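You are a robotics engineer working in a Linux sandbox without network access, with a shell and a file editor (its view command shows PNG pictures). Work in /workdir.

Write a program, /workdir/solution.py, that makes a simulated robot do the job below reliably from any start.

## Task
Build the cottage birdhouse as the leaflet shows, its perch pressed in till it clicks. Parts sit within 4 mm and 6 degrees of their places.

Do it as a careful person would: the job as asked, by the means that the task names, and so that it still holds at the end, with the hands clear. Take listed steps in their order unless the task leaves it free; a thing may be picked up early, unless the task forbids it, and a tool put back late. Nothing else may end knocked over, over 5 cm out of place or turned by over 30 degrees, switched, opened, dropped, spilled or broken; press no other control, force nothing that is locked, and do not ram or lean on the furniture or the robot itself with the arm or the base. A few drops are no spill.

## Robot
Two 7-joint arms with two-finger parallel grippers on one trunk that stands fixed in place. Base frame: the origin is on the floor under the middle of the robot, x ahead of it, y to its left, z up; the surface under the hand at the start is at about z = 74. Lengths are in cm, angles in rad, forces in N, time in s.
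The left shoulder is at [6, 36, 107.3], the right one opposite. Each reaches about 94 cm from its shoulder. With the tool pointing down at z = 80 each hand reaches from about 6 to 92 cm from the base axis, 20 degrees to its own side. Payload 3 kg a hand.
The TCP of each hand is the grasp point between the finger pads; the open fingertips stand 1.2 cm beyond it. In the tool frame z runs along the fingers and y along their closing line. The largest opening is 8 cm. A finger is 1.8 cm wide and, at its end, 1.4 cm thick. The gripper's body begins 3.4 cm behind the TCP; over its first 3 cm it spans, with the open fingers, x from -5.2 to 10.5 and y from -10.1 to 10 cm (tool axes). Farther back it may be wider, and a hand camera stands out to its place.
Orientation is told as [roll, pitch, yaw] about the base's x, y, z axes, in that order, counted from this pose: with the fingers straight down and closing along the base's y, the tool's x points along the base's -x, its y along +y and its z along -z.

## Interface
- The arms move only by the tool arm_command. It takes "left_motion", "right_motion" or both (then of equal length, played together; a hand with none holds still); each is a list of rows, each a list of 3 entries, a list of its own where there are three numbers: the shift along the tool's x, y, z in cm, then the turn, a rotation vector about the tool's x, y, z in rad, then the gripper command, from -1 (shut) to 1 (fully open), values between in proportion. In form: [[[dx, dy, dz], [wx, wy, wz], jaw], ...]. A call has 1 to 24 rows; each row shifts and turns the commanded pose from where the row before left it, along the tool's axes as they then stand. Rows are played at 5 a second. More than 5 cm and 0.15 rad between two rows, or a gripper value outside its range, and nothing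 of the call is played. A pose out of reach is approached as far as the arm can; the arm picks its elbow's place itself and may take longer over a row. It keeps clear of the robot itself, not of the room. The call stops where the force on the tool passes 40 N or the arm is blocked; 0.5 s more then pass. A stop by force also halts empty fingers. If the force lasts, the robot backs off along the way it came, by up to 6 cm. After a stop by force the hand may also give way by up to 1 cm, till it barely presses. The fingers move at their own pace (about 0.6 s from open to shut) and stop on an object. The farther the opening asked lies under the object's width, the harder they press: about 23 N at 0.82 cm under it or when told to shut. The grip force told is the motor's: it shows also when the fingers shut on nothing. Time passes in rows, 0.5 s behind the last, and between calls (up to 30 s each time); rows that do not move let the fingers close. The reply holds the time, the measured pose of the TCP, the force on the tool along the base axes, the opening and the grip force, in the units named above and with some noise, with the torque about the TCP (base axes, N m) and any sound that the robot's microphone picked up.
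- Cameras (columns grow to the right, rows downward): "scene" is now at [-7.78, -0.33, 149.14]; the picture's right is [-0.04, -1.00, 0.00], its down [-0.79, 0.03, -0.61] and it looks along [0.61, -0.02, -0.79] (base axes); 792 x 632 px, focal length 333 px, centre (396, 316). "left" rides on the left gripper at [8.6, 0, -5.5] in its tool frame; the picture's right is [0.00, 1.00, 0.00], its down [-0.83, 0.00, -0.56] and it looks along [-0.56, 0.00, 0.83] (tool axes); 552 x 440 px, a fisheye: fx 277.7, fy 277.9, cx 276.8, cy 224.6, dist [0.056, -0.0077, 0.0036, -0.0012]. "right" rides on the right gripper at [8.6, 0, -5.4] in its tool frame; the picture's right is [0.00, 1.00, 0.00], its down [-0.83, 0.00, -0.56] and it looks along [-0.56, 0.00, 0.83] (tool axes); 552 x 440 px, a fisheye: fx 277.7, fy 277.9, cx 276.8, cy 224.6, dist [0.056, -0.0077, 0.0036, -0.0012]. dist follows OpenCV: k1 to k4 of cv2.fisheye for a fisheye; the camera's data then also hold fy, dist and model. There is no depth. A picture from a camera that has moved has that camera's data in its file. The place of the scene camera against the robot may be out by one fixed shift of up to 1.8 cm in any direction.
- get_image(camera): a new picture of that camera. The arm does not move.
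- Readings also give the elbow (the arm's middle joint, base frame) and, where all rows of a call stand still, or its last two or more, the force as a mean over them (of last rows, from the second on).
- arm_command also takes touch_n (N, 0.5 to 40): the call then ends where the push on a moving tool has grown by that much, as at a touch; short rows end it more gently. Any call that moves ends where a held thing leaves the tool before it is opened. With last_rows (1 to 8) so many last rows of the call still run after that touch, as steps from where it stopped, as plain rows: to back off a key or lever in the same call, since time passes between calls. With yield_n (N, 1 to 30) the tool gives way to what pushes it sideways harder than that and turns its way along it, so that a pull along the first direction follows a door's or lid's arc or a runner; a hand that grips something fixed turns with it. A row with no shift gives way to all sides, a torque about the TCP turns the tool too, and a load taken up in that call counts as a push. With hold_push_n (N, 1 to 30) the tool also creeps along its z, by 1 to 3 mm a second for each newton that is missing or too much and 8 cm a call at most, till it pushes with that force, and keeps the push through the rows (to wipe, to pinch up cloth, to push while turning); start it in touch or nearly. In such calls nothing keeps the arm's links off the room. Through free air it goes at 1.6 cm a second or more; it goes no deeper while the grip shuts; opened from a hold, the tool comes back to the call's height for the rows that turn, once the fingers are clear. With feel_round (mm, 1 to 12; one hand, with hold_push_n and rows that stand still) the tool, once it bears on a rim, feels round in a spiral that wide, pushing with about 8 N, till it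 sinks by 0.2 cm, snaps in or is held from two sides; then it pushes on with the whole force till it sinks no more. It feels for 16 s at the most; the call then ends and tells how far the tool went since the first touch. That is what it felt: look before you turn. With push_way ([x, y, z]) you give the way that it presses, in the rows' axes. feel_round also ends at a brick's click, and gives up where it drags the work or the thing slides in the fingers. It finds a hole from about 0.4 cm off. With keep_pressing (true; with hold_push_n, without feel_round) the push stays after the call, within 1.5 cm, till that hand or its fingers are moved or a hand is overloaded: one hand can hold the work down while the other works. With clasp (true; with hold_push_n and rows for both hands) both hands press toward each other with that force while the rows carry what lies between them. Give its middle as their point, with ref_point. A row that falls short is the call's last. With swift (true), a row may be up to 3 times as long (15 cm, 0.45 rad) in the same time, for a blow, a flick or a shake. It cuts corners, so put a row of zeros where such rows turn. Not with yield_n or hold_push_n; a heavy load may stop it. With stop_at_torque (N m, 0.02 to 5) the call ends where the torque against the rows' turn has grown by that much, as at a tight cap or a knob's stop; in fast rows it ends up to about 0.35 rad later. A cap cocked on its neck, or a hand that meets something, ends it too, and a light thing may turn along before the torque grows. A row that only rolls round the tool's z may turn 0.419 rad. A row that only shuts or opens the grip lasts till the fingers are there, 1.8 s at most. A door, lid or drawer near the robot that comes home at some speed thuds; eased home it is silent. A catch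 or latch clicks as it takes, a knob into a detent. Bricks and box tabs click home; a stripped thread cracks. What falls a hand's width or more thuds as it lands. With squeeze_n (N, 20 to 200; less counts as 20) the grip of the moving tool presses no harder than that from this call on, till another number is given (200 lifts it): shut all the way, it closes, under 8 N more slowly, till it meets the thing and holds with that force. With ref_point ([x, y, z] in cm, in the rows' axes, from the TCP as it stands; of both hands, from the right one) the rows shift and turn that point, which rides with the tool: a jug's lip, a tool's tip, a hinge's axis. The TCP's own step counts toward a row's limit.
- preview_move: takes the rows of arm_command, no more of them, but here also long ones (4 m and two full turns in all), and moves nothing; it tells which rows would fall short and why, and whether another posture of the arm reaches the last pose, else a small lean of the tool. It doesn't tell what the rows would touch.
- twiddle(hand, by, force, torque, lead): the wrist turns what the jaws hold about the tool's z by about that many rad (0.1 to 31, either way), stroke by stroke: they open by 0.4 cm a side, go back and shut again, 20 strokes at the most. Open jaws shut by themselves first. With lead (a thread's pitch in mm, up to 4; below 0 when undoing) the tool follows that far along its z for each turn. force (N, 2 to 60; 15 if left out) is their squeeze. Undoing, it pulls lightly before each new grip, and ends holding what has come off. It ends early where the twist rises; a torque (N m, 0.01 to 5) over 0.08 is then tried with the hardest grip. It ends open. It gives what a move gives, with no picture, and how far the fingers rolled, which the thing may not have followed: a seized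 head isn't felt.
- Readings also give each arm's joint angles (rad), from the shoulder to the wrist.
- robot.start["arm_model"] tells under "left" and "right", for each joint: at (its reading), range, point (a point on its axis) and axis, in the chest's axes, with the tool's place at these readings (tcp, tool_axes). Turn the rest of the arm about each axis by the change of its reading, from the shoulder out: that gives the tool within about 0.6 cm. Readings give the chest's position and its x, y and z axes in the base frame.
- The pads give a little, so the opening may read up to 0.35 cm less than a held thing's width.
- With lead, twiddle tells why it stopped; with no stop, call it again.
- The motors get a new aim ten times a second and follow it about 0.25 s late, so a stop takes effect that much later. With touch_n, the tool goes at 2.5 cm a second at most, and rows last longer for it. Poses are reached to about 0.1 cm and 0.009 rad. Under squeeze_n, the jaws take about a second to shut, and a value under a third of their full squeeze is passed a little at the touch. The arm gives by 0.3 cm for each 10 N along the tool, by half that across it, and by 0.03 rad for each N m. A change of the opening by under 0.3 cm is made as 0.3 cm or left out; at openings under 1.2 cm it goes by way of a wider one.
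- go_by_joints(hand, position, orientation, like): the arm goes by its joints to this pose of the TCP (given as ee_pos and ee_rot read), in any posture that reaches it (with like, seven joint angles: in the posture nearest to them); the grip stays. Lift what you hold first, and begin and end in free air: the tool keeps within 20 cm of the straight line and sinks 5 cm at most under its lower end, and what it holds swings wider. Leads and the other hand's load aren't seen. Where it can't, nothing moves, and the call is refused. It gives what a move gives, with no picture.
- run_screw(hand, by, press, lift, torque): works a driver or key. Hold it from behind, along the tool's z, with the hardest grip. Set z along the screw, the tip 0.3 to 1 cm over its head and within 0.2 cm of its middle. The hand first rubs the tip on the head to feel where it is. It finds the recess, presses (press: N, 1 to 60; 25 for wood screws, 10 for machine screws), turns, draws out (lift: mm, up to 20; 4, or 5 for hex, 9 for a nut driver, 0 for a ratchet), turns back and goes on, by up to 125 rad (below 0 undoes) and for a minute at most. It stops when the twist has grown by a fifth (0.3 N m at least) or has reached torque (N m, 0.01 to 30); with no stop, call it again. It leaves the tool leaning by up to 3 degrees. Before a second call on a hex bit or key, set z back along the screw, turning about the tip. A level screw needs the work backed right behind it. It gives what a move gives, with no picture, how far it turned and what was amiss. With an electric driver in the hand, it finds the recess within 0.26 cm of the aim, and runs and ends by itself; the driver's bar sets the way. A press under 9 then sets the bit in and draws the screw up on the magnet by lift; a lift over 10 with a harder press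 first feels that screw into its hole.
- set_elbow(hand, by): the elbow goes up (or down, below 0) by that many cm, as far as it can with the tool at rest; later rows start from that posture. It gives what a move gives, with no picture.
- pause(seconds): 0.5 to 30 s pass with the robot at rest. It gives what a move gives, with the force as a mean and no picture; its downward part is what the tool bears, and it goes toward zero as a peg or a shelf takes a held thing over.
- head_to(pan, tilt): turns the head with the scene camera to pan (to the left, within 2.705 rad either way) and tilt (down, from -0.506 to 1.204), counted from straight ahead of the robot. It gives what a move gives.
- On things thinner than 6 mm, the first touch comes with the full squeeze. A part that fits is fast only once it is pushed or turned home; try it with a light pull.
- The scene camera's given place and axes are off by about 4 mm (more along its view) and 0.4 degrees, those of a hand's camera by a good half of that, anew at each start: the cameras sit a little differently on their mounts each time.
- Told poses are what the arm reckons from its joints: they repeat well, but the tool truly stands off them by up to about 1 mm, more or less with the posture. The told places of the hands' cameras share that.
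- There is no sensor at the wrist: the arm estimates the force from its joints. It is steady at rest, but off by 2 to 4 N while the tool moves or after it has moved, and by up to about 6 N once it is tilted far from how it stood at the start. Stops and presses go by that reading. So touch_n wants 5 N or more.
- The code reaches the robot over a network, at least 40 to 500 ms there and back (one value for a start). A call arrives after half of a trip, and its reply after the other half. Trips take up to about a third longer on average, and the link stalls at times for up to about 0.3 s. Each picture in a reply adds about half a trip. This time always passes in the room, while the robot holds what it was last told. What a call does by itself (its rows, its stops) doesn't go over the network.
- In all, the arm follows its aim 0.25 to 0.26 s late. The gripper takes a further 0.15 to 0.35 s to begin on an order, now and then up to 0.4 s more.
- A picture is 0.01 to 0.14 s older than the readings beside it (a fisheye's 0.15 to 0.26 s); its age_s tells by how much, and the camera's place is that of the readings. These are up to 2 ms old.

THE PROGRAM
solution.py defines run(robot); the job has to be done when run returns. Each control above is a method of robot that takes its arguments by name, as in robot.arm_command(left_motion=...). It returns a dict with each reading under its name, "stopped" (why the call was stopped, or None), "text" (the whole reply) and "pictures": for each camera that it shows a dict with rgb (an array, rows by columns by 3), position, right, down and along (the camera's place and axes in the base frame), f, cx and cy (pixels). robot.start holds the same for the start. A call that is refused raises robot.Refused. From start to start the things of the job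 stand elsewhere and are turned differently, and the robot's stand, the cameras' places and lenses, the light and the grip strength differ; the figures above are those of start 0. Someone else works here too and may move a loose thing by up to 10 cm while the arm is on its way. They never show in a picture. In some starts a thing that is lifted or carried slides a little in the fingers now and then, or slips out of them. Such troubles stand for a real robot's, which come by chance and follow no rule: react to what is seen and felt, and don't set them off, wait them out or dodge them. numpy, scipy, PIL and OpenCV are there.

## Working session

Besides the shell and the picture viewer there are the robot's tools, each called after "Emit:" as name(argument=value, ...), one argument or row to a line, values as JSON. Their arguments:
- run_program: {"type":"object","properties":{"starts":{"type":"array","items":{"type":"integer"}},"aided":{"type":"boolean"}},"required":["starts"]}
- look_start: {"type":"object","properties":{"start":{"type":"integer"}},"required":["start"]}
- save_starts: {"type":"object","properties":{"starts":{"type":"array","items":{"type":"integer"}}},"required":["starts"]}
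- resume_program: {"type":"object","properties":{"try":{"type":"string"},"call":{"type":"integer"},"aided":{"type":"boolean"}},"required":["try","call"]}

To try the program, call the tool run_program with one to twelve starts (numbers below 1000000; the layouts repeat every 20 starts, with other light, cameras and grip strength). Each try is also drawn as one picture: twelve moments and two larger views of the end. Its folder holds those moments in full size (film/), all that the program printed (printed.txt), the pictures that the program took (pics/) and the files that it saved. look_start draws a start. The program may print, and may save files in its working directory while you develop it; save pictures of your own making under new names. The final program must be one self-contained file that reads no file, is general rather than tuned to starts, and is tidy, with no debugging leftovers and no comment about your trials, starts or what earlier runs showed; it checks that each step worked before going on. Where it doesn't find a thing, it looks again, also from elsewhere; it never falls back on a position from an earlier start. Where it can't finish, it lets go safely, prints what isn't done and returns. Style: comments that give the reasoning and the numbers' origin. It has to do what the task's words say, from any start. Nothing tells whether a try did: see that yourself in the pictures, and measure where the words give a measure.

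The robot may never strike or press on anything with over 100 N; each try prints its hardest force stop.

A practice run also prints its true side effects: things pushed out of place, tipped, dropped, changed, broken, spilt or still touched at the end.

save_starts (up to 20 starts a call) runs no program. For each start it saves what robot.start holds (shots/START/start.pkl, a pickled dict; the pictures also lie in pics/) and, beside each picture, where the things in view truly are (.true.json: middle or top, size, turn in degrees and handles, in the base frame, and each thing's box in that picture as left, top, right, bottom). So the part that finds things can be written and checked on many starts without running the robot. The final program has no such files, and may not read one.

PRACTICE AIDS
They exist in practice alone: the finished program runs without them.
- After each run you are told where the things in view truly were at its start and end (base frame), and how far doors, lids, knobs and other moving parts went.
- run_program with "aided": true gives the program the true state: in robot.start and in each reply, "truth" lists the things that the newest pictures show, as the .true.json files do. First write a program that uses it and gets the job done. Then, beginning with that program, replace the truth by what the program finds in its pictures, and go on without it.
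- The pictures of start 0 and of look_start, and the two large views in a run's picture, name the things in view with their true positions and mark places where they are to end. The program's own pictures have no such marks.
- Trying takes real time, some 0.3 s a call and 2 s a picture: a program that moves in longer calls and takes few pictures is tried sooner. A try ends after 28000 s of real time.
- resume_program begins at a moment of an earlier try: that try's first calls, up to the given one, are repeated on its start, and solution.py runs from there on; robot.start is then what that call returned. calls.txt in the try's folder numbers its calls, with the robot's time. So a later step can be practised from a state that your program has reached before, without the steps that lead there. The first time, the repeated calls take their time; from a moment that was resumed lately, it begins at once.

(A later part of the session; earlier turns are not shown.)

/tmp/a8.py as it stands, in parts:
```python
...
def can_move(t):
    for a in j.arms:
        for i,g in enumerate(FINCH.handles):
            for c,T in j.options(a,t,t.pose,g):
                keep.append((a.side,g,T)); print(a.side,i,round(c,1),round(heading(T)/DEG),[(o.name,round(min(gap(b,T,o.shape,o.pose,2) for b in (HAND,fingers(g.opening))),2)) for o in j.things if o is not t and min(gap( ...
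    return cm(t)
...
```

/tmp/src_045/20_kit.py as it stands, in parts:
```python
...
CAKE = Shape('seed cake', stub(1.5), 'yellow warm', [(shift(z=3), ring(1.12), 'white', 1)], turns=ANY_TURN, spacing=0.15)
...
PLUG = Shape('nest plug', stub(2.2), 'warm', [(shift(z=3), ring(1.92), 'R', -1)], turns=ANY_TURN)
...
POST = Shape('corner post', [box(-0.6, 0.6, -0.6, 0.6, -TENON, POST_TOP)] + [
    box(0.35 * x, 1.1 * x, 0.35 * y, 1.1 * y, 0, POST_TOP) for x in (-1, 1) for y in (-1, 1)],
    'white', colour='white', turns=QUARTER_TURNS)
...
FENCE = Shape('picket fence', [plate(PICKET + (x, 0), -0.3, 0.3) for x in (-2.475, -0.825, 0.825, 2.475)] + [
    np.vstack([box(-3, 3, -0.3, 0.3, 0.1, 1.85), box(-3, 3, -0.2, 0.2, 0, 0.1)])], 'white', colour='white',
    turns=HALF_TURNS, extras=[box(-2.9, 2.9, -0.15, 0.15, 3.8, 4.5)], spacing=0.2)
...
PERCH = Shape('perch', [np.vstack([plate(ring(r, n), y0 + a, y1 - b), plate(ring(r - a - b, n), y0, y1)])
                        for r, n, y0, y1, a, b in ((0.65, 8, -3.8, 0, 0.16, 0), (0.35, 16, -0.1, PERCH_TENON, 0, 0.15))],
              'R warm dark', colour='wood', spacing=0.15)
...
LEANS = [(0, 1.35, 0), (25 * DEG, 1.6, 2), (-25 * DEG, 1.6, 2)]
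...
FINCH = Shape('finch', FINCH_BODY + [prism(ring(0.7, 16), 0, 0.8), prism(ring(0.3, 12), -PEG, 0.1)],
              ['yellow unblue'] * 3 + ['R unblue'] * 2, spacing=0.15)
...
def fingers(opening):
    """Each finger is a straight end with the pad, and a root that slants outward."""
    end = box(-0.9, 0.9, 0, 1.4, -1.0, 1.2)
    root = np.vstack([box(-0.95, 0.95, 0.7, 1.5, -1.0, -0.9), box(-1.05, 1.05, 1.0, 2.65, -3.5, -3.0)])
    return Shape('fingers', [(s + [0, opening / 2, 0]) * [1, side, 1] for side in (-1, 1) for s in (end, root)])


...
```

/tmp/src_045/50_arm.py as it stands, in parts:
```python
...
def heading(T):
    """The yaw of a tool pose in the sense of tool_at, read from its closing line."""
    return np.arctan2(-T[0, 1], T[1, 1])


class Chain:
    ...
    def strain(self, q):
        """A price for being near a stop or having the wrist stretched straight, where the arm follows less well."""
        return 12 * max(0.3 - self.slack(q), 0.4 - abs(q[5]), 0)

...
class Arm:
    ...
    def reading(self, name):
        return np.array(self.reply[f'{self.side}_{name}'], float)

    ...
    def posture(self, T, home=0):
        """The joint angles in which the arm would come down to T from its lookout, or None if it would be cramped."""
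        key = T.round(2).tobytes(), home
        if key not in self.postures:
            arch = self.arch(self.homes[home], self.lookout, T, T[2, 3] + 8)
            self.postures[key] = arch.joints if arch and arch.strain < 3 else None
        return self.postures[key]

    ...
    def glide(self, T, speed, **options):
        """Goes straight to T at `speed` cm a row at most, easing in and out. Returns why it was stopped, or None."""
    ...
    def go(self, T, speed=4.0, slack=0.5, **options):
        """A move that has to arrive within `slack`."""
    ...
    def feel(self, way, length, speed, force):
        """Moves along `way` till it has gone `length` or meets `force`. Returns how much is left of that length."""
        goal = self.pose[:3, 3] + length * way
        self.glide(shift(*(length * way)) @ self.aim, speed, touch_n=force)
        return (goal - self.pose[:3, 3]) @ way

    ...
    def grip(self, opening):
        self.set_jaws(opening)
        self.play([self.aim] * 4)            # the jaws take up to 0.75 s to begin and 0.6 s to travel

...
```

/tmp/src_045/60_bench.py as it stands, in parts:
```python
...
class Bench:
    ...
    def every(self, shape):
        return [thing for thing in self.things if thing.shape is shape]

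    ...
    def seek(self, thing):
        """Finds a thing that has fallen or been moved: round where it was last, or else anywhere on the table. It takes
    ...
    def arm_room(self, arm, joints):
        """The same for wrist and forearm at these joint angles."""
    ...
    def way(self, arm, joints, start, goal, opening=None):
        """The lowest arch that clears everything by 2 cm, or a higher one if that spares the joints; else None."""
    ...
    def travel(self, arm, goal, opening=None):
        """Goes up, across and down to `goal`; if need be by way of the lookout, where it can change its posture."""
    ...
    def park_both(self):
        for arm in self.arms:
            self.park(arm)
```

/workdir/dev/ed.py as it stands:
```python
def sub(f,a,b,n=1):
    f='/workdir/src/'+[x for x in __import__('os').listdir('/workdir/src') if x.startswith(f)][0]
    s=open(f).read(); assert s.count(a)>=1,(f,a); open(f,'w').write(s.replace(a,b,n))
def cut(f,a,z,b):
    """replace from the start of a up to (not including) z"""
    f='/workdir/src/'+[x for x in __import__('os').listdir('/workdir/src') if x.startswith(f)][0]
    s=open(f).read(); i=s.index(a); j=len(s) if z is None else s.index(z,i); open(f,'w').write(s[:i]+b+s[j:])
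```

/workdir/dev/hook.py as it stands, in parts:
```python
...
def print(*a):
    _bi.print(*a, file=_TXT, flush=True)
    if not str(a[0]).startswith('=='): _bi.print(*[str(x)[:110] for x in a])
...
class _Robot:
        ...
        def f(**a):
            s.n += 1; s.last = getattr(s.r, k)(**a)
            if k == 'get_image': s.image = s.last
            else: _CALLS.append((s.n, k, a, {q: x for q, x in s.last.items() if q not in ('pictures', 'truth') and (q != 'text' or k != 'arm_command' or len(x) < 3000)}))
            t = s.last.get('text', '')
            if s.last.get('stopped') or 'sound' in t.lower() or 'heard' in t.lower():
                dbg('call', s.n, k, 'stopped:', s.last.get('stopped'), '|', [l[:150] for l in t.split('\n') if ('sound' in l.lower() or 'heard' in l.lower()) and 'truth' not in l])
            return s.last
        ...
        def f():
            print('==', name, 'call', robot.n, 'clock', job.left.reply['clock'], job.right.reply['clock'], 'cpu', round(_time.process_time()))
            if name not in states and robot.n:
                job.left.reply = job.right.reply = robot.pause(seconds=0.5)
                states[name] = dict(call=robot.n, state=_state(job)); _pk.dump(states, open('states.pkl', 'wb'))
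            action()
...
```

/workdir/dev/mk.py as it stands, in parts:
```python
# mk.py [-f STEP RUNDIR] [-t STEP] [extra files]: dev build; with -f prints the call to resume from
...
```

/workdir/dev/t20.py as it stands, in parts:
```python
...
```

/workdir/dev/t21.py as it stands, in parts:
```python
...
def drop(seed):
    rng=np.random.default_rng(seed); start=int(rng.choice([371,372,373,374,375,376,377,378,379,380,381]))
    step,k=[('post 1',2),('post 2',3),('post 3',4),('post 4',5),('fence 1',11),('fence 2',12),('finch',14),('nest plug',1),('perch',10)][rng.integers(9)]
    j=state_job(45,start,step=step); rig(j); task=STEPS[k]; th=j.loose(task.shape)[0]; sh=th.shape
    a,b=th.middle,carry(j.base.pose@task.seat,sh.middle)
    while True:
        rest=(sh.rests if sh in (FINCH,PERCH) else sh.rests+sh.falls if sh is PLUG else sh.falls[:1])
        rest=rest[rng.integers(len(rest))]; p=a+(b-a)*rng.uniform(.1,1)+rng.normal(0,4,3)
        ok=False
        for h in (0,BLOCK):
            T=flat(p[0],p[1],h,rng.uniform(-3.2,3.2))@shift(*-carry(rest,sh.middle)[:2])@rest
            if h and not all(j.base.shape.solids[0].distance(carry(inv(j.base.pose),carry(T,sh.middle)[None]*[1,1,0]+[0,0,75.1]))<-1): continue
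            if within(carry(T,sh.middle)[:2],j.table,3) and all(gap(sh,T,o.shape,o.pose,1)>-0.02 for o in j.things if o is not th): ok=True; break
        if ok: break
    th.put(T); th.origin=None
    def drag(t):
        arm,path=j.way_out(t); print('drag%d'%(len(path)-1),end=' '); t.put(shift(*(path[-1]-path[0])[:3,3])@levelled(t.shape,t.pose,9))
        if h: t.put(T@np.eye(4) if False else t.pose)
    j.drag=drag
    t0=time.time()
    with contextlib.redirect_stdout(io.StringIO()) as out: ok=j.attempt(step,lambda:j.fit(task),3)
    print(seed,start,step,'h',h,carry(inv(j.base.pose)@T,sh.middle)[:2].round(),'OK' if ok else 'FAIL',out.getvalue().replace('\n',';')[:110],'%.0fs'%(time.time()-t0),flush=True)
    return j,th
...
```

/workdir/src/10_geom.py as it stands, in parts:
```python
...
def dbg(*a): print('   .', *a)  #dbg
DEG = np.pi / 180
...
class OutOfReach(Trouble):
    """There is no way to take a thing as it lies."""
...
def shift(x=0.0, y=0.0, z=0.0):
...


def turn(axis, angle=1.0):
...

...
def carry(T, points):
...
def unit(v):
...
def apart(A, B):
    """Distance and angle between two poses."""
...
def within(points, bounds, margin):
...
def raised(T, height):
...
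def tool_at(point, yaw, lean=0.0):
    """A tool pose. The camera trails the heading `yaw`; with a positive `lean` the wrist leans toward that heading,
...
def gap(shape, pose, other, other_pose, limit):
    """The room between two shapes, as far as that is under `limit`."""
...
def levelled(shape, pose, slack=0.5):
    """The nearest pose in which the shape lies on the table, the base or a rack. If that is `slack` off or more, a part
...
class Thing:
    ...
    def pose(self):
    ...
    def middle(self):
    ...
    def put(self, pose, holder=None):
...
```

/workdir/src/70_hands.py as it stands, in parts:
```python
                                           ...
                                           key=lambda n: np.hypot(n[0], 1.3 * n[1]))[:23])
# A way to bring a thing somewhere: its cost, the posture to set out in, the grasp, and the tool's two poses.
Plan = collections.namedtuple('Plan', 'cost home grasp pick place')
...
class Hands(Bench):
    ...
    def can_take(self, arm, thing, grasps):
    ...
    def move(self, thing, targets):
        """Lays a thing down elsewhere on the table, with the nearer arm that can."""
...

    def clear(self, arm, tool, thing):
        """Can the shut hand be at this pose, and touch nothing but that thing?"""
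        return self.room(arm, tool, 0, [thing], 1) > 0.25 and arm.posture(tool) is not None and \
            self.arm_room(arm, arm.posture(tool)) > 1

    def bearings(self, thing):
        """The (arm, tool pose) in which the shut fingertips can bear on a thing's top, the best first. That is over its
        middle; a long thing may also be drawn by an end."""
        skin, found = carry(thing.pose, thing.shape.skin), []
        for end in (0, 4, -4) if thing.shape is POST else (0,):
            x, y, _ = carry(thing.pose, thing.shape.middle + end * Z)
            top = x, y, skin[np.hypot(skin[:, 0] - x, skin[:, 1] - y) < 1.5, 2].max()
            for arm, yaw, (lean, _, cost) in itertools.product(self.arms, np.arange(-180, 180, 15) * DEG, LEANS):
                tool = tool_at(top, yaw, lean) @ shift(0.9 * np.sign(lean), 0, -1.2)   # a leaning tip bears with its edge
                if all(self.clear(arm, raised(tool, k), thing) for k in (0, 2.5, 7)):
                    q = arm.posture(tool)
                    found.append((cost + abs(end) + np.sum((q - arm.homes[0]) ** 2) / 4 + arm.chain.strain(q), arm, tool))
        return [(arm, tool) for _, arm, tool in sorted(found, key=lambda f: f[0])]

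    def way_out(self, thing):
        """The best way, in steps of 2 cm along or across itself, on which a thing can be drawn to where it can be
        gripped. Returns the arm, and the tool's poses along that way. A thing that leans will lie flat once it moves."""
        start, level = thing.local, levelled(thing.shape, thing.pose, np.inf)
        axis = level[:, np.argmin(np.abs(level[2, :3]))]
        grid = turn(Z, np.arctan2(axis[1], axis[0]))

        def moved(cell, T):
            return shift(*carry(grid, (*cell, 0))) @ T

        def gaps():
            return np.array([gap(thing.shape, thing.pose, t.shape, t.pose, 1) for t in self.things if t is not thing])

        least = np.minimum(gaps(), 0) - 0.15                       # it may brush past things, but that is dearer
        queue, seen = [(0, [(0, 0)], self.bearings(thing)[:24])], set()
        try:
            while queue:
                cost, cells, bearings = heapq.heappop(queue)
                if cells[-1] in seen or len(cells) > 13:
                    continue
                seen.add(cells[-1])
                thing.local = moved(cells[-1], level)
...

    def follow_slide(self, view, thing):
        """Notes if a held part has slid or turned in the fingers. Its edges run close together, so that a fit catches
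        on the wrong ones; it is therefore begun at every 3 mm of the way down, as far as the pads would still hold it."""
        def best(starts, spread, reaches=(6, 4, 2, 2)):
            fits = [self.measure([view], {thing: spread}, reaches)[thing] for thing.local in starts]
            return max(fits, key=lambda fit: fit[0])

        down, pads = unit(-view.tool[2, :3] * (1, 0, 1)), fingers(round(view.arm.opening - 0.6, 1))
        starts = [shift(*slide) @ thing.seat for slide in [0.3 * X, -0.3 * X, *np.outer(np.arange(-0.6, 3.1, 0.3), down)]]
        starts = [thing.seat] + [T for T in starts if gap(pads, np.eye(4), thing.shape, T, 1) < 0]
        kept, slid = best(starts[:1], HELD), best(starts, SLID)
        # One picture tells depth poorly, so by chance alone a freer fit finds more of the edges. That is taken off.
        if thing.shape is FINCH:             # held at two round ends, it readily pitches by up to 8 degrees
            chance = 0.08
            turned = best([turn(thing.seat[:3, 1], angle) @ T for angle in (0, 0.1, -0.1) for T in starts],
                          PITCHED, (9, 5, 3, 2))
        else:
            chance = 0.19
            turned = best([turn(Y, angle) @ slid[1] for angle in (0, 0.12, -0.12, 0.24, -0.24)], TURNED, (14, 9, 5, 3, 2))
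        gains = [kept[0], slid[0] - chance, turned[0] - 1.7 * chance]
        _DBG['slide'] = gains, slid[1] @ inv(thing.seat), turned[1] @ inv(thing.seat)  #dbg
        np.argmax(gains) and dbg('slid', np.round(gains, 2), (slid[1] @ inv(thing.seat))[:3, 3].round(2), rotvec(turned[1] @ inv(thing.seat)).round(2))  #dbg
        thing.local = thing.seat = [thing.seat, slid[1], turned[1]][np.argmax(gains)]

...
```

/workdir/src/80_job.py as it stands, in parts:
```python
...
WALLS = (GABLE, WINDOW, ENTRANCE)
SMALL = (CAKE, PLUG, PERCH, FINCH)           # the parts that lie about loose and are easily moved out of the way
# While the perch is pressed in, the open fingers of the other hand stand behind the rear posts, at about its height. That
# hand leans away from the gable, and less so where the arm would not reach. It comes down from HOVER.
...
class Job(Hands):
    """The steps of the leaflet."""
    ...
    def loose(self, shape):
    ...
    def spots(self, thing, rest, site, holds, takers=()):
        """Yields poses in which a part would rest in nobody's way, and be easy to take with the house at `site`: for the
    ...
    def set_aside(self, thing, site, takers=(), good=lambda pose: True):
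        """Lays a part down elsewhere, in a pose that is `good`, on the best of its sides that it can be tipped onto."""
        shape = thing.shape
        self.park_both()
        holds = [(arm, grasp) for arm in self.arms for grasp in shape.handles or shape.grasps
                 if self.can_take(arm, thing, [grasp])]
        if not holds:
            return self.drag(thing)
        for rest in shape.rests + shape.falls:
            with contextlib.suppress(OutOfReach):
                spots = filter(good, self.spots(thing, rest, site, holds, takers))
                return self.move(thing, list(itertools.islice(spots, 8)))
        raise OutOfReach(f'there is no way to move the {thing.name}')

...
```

View /workdir/view/a.png

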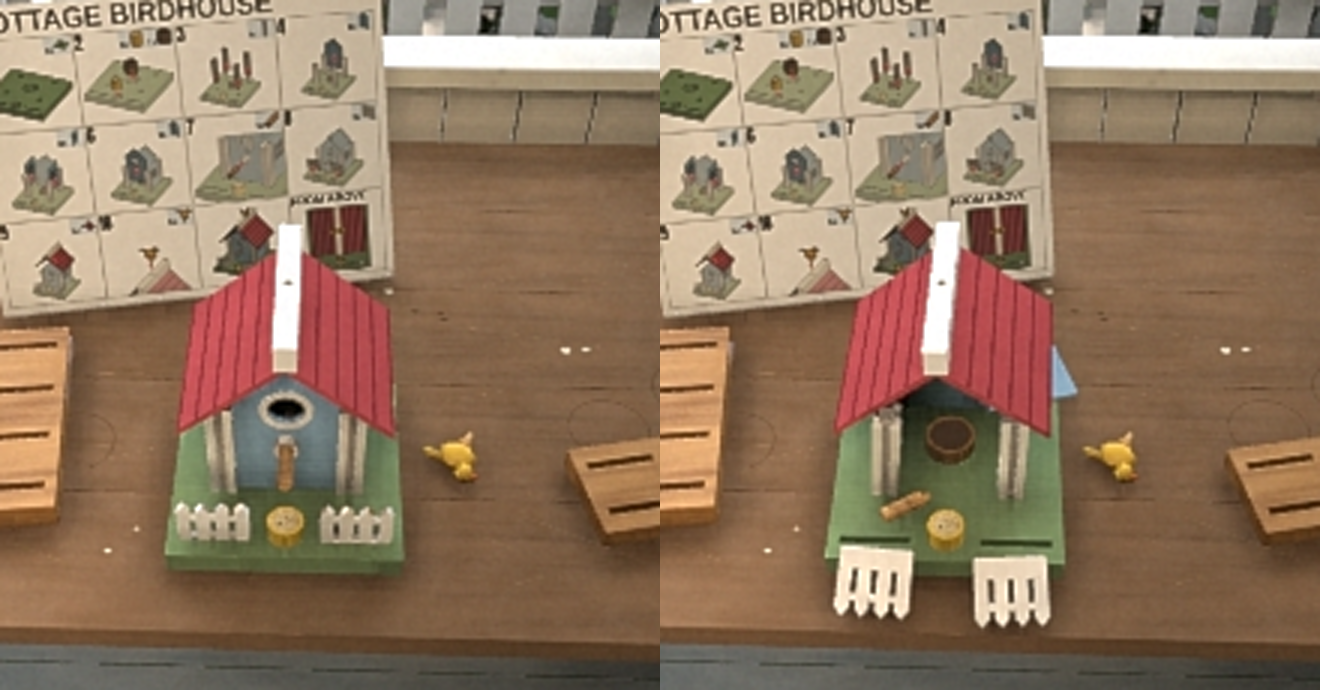

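```bash
cd /workdir; cp dev/_cfg.py /tmp/cfg382.py; cat > /tmp/e8.py <<'EOF'
exec(open('/workdir/dev/ed.py').read())
sub('80',"""SMALL = (CAKE, PLUG, PERCH, FINCH)           # the parts that lie about loose and are easily moved out of the way
""","")
sub('70',"""# A way to bring a thing somewhere: its cost""","""SMALL = (CAKE, PLUG, PERCH, FINCH)           # the round parts, which lie about loose and are easily moved out of the way
STRIDES = [stride for stride in itertools.product((-2, 0, 2), repeat=2) if any(stride)]
# A way to bring a thing somewhere: its cost""")
cut('70',"    def clear(self","    def follow_slide(self",'''    def clear(self, arm, tool, thing):
        """Can the shut hand be at this pose, and touch nothing but that thing?"""
        return self.room(arm, tool, 0, [thing], 1) > 0.25 and arm.posture(tool) is not None and \\
            self.arm_room(arm, arm.posture(tool)) > 1

    def contacts(self, thing, point, back=None):
        """The best few (arm, tool pose) with the shut fingertips at a point, or so far `back` that they clear a thing."""
        found = []
        for yaw, (lean, _, cost) in itertools.product(np.arange(-180, 180, 15) * DEG, LEANS):
            tool = tool_at(point, yaw, lean) @ shift(0.9 * np.sign(lean), 0, -1.2)     # a leaning tip is lowest at its edge
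            while back is not None and gap(fingers(0), tool, thing.shape, thing.pose, 0.3) < 0.3:
                tool = shift(*(0.3 * back)) @ tool
            for arm in self.arms:
                if all(self.clear(arm, raised(tool, k), thing) for k in (0, 2.5, 7)):
                    q = arm.posture(tool)
                    found.append((cost + np.sum((q - arm.homes[0]) ** 2) / 4 + arm.chain.strain(q), arm, tool))
        return [(arm, tool) for _, arm, tool in sorted(found, key=lambda f: f[0])[:12]]

    def bearings(self, thing, grid):
        """Yields (arm, tool pose, strides) for moving a thing without a grip. A flat one follows fingertips that bear
        on its top in all directions. A round one would roll from under them, so it is pushed straight on from behind."""
        skin = carry(thing.pose, thing.shape.skin)
        if thing.shape in SMALL:
            for stride in STRIDES:
                point, back = np.r_[thing.middle[:2], skin[:, 2].min() + 0.3], -unit(carry(grid, (*stride, 0)))
                yield from ((arm, tool, [stride]) for arm, tool in self.contacts(thing, point, back))
        else:
            for end in (0, 4, -4) if thing.shape is POST else (0,):
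                x, y, _ = carry(thing.pose, thing.shape.middle + end * Z)
                point = x, y, skin[np.hypot(skin[:, 0] - x, skin[:, 1] - y) < 1.5, 2].max()
                yield from ((arm, tool, STRIDES) for arm, tool in self.contacts(thing, point))

    def ways_out(self, thing):
        """Yields the arm and its tool's poses for each way, the best first, on which a thing can be slid to where it can
        be gripped. The ways run on a grid that is square to the thing. If that leans, it will lie flat once it moves."""
        start, level = thing.local, levelled(thing.shape, thing.pose, np.inf)
        x, y = level[:2, np.argmin(np.abs(level[2, :3]))]
        grid = turn(Z, np.arctan2(y, x))

        def moved(cell, T):
            return shift(*carry(grid, (*cell, 0))) @ T

        def gaps(pose):
            return np.array([gap(thing.shape, pose, t.shape, t.pose, 1) for t in self.things if t is not thing])

        least = np.minimum(gaps(level), 0) - 0.15                  # it may brush past things, but that is dearer
        queue, seen = [(0, [(0, 0)], list(self.bearings(thing, grid)))], set()
        while queue:
            cost, cells, bearings = heapq.heappop(queue)
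            if cells[-1] in seen or len(cells) > 12:
                continue
            bearings = [(arm, T, strides) for arm, T, strides in bearings if self.clear(arm, moved(cells[-1], T), thing)]
            if not bearings:
                continue
            seen.add(cells[-1])
            thing.local = moved(cells[-1], level)
            free, thing.local = len(cells) > 1 and self.can_move(thing), start
            if free:
                yield bearings[0][0], [moved(cell, bearings[0][1]) for cell in cells]
            for stride in STRIDES:
                cell = tuple(np.add(cells[-1], stride))
                room, fit = gaps(moved(cell, level)), [bearing for bearing in bearings if stride in bearing[2]]
                if (room > least).all() and within(carry(moved(cell, level), thing.shape.middle)[:2], self.table, 3):
                    heapq.heappush(queue, (cost + np.hypot(*stride) + 6 * np.sum(room < 1), cells + [cell], fit))

    def slide(self, thing):
        """Where the hand has no room to grip a lying thing, it slides that into the open with its shut fingertips. The
        thing lags and turns, so of the best few ways the one is taken that leads farthest."""
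        ways = list(itertools.islice(self.ways_out(thing), 3))
        if not ways:
            raise OutOfReach(f'there is no way to get at the {thing.name}')
        arm, path = max(ways, key=lambda way: apart(way[1][0], way[1][-1])[0])
        dbg('slide', thing.name, arm.side, thing.middle, path[0][:3, 3], path[-1][:3, 3], round(heading(path[0]) / DEG), path[0][2, 2].round(2))  #dbg
        self.travel(arm, raised(path[0], 7), 0)
        thing.lost = True
        arm.go(raised(path[0], 1.0), 1.0, touch_n=10)
        arm.feel(-Z, 2.2, 0.15, 6)
        # To push, the fingertips rise off what they have met. Else they go 0.2 cm deeper, which makes about 5 N.
        rise = arm.pose[2, 3] - path[0][2, 3] + (0.3 if thing.shape in SMALL else -0.2)
        for T in path:
            if arm.glide(raised(T, rise), 0.5, touch_n=15):
                break
            dbg('slid to', arm.pose[:3, 3], arm.reading('force'))  #dbg
        thing.put(shift(*(arm.pose - path[0])[:2, 3]) @ thing.pose)
        arm.go(raised(arm.pose, 7), 1.5, slack=1.5)
        arm.grip(4)
        self.seek(thing)

''')
sub('80',"return self.drag(thing)","return self.slide(thing)")
EOF
python3 /tmp/e8.py; python3 - <<'EOF'
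s=open('/workdir/dev/t21.py').read()
s=s.replace("arm,path=j.way_out(t); print","ways=list(itertools.islice(j.ways_out(t),3))\n        if not ways: raise OutOfReach('no way out')\n        arm,path=max(ways,key=lambda w:apart(w[1][0],w[1][-1])[0]); print").replace("j.drag=drag","j.slide=drag")
open('/workdir/dev/t21.py','w').write(s)
EOF
timeout 500 python3 dev/t21.py 4 5 10 11 15 20 21 22 30 35 41 52 54 57 60 > /tmp/a.txt 2>&1 & timeout 500 python3 dev/t21.py 64 65 67 70 75 78 81 82 84 88 93 96 102 103 110 111 > /tmp/b.txt 2>&1; wait; cat /tmp/a.txt /tmp/b.txt
```

```text
4 378 perch h 0 [17.  8.] OK drag2  9s
5 378 nest plug h 2.2 [ 5. -8.] OK drag1  19s
10 379 perch h 2.2 [ 6. -9.] OK drag1  10s
11 372 post 2 h 0 [-15.   4.] OK drag4 detour  10s
15 381 finch h 0 [  2. -17.] OK drag1  17s
20 380 post 3 h 2.2 [-8.  1.] OK drag2  6s
21 374 nest plug h 0 [14.  6.] OK drag3  15s
22 379 post 4 h 2.2 [-7. -2.] OK drag2  8s
30 372 post 3 h 0 [-17.   3.] OK drag6  7s
35 372 post 4 h 0 [-14.   2.] OK drag1  6s
41 378 perch h 0 [15.  0.] OK  7s
52 381 fence 2 h 0 [36.  1.] OK  3s
54 374 post 3 h 0 [-18.  -3.] OK drag2  4s
57 371 finch h 0 [14. -0.] OK drag7  12s
60 372 post 3 h 0 [-17.   5.] OK drag4  6s
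64 376 perch h 2.2 [ 5. -9.] OK drag2  11s
65 372 post 1 h 0 [-38.   8.] FAIL post 1: there is no way to take the corner post;post 1: there is no way to take the corner post;post 1: there  3s
67 379 post 4 h 0 [-29.   9.] OK drag4  5s
70 378 post 4 h 0 [-14.   5.] OK drag5  9s
75 378 post 2 h 0 [-7. 15.] OK drag4  6s
78 379 post 4 h 0 [-23.  17.] OK drag1  6s
81 371 post 4 h 0 [-30.  -2.] OK drag5  5s
82 378 perch h 0 [27.  8.] OK detour  4s
84 378 finch h 0 [ 30. -22.] OK drag3  13s
88 376 post 2 h 0 [-23.  16.] OK drag1  7s
93 381 perch h 2.2 [ 4. -7.] FAIL perch: there is no way to take the perch;perch: there is no way to take the perch;perch: there is no way to ta 12s
96 380 finch h 0 [15.  1.] OK drag2  12s
102 375 post 2 h 0 [-16.  10.] OK drag1  6s
103 377 post 3 h 2.2 [-4. -5.] OK post 3: there is no clear way for the right hand;detour jump  11s
110 377 perch h 0 [23. -3.] OK drag3 detour  13s
111 376 post 2 h 0 [-35.   5.] OK drag6  7s
```

```bash
cd /workdir; cat > /tmp/e9.py <<'EOF'
exec(open('/workdir/dev/ed.py').read())
cut('70',"        arm.feel(-Z, 2.2, 0.15, 6)\n        # To push","                break\n            dbg('slid to'",'''        sink = 0
        if thing.shape not in SMALL:         # to bear on it, the hand aims 0.2 cm deeper than the touch: that makes 5 N
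            arm.feel(-Z, 2.2, 0.15, 6)
            sink = path[0][2, 3] - arm.pose[2, 3] + 0.2
        for T in path:
            if arm.glide(raised(T, -sink), 0.5, touch_n=15):
''')
EOF
python3 /tmp/e9.py; cat > dev/e20.py <<'EOF'
def _exp(self):
    cm = self.can_move
    for shape, far in ((FINCH, 4), (PERCH, 4), (CAKE, 4), (PLUG, 4), (FINCH, 8)):
        t = self.every(shape)[0]; self.park_both(); self.seek(t); p = t.middle.copy()
        self.can_move = lambda u: np.linalg.norm(u.middle - p) > far - .1 and cm(u)
        try: self.park_both(); self.slide(t)
        except Trouble as e: print(e)
    self.can_move = cm
    for shape in (FENCE,):
        t = self.loose(shape)[0]; self.park_both()
        holds = [(a, g) for a in self.arms for g in shape.handles if self.can_take(a, t, [g])]
        self.move(t, list(itertools.islice(self.spots(t, shape.falls[0], self.base.pose, holds), 8)))
        self.park_both(); self.seek(t); p = t.middle.copy()
        self.can_move = lambda u: np.linalg.norm(u.middle - p) > 5 and cm(u)
        self.park_both(); self.slide(t)
Job.place_base = _exp
EOF
python3 dev/mk.py -f base 045_start382 -t base dev/e20.py; cat build.sh
```

```text
built
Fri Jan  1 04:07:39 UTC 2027
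resume 045_start382 call 47 ['47 108.4 s pause\n']
#!/bin/bash
# build.sh            -> clean solution.py;  build.sh FILE... -> solution.py with dev hook and extra files
cd /workdir; if [ $# -eq 0 ]; then cat src/*.py | grep -v '#dbg' > solution.py; else cat src/*.py dev/hook.py "$@" > solution.py; fi
python3 -m py_compile solution.py && echo built; date
```

Emit:
resume_program(
  try="045_start382",
  call=47,
  aided=true,
)

```text
start 382: the program ran to its end; ended at 4229 s after 1473 calls; force stops 0; side effects: none; picture: runs/049_start382/film.png
truly, at the start (base frame, cm): birdhouse base middle [51.2, -5.5, 75.1], turned 86.0 degrees; nest plug middle [44.4, -58.4, 75.5], turned -88.0 degrees; seed cake middle [51.8, -24.3, 75.5], turned 169.0 degrees; corner post middle [47.0, 32.8, 80.8], turned -69.0 degrees; corner post middle [52.4, 34.9, 80.8], turned -69.0 degrees; corner post middle [57.8, 36.9, 80.8], turned -69.0 degrees; corner post middle [63.2, 39.0, 80.8], turned -69.0 degrees; window wall middle [27.2, 18.2, 80.3], turned -98.0 degrees; window wall middle [33.1, 17.3, 80.3], turned -98.0 degrees; entrance wall middle [38.6, 16.5, 82.9], turned -98.0 degrees; gable wall middle [44.7, 15.6, 82.9], turned -98.0 degrees; picket fence middle [30.0, -36.6, 77.4], turned -55.0 degrees; picket fence middle [34.3, -33.6, 77.4], turned -55.0 degrees; birdhouse roof middle [59.3, -37.7, 79.0], turned -171.0 degrees; carved finch middle [36.6, -52.6, 74.9], turned 40.0 degrees; perch middle [28.7, -9.5, 74.6], turned -71.0 degrees
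truly, at the end (base frame, cm): birdhouse base middle [51.2, -5.5, 75.1], turned 86.0 degrees; nest plug middle [26.1, -60.2, 75.5], turned -94.0 degrees; seed cake middle [39.6, -20.9, 75.5], turned 159.0 degrees; corner post middle [47.0, 32.8, 80.8], turned -69.0 degrees; corner post middle [52.4, 34.9, 80.8], turned -69.0 degrees; corner post middle [57.8, 36.9, 80.8], turned -69.0 degrees; corner post middle [63.2, 39.0, 80.8], turned -69.0 degrees; window wall middle [27.2, 18.2, 80.3], turned -98.0 degrees; window wall middle [33.1, 17.3, 80.3], turned -98.0 degrees; entrance wall middle [38.6, 16.5, 82.9], turned -98.0 degrees; gable wall middle [44.7, 15.6, 82.9], turned -98.0 degrees; picket fence middle [30.0, -36.6, 77.4], turned -55.0 degrees; picket fence middle [34.3, -33.6, 77.4], turned -55.0 degrees; birdhouse roof middle [59.3, -37.7, 79.0], turned -171.0 degrees; carved finch middle [28.8, -55.1, 74.9], turned -37.0 degrees; perch middle [28.7, 0.3, 74.6], turned -75.0 degrees
base: there is no way to move the picket fence
there is no clear way for the left hand
base: there is no way to move the picket fence
there is no clear way for the left hand
base: there is no way to move the picket fence
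base: there is no way to move the picket fence
base: there is no way to move the picket fence
there is no way to get at the finch
base: there is no way to move the picket fence
base: there is no way to move the picket fence
Not done: base, seed cake, the click of the perch
```

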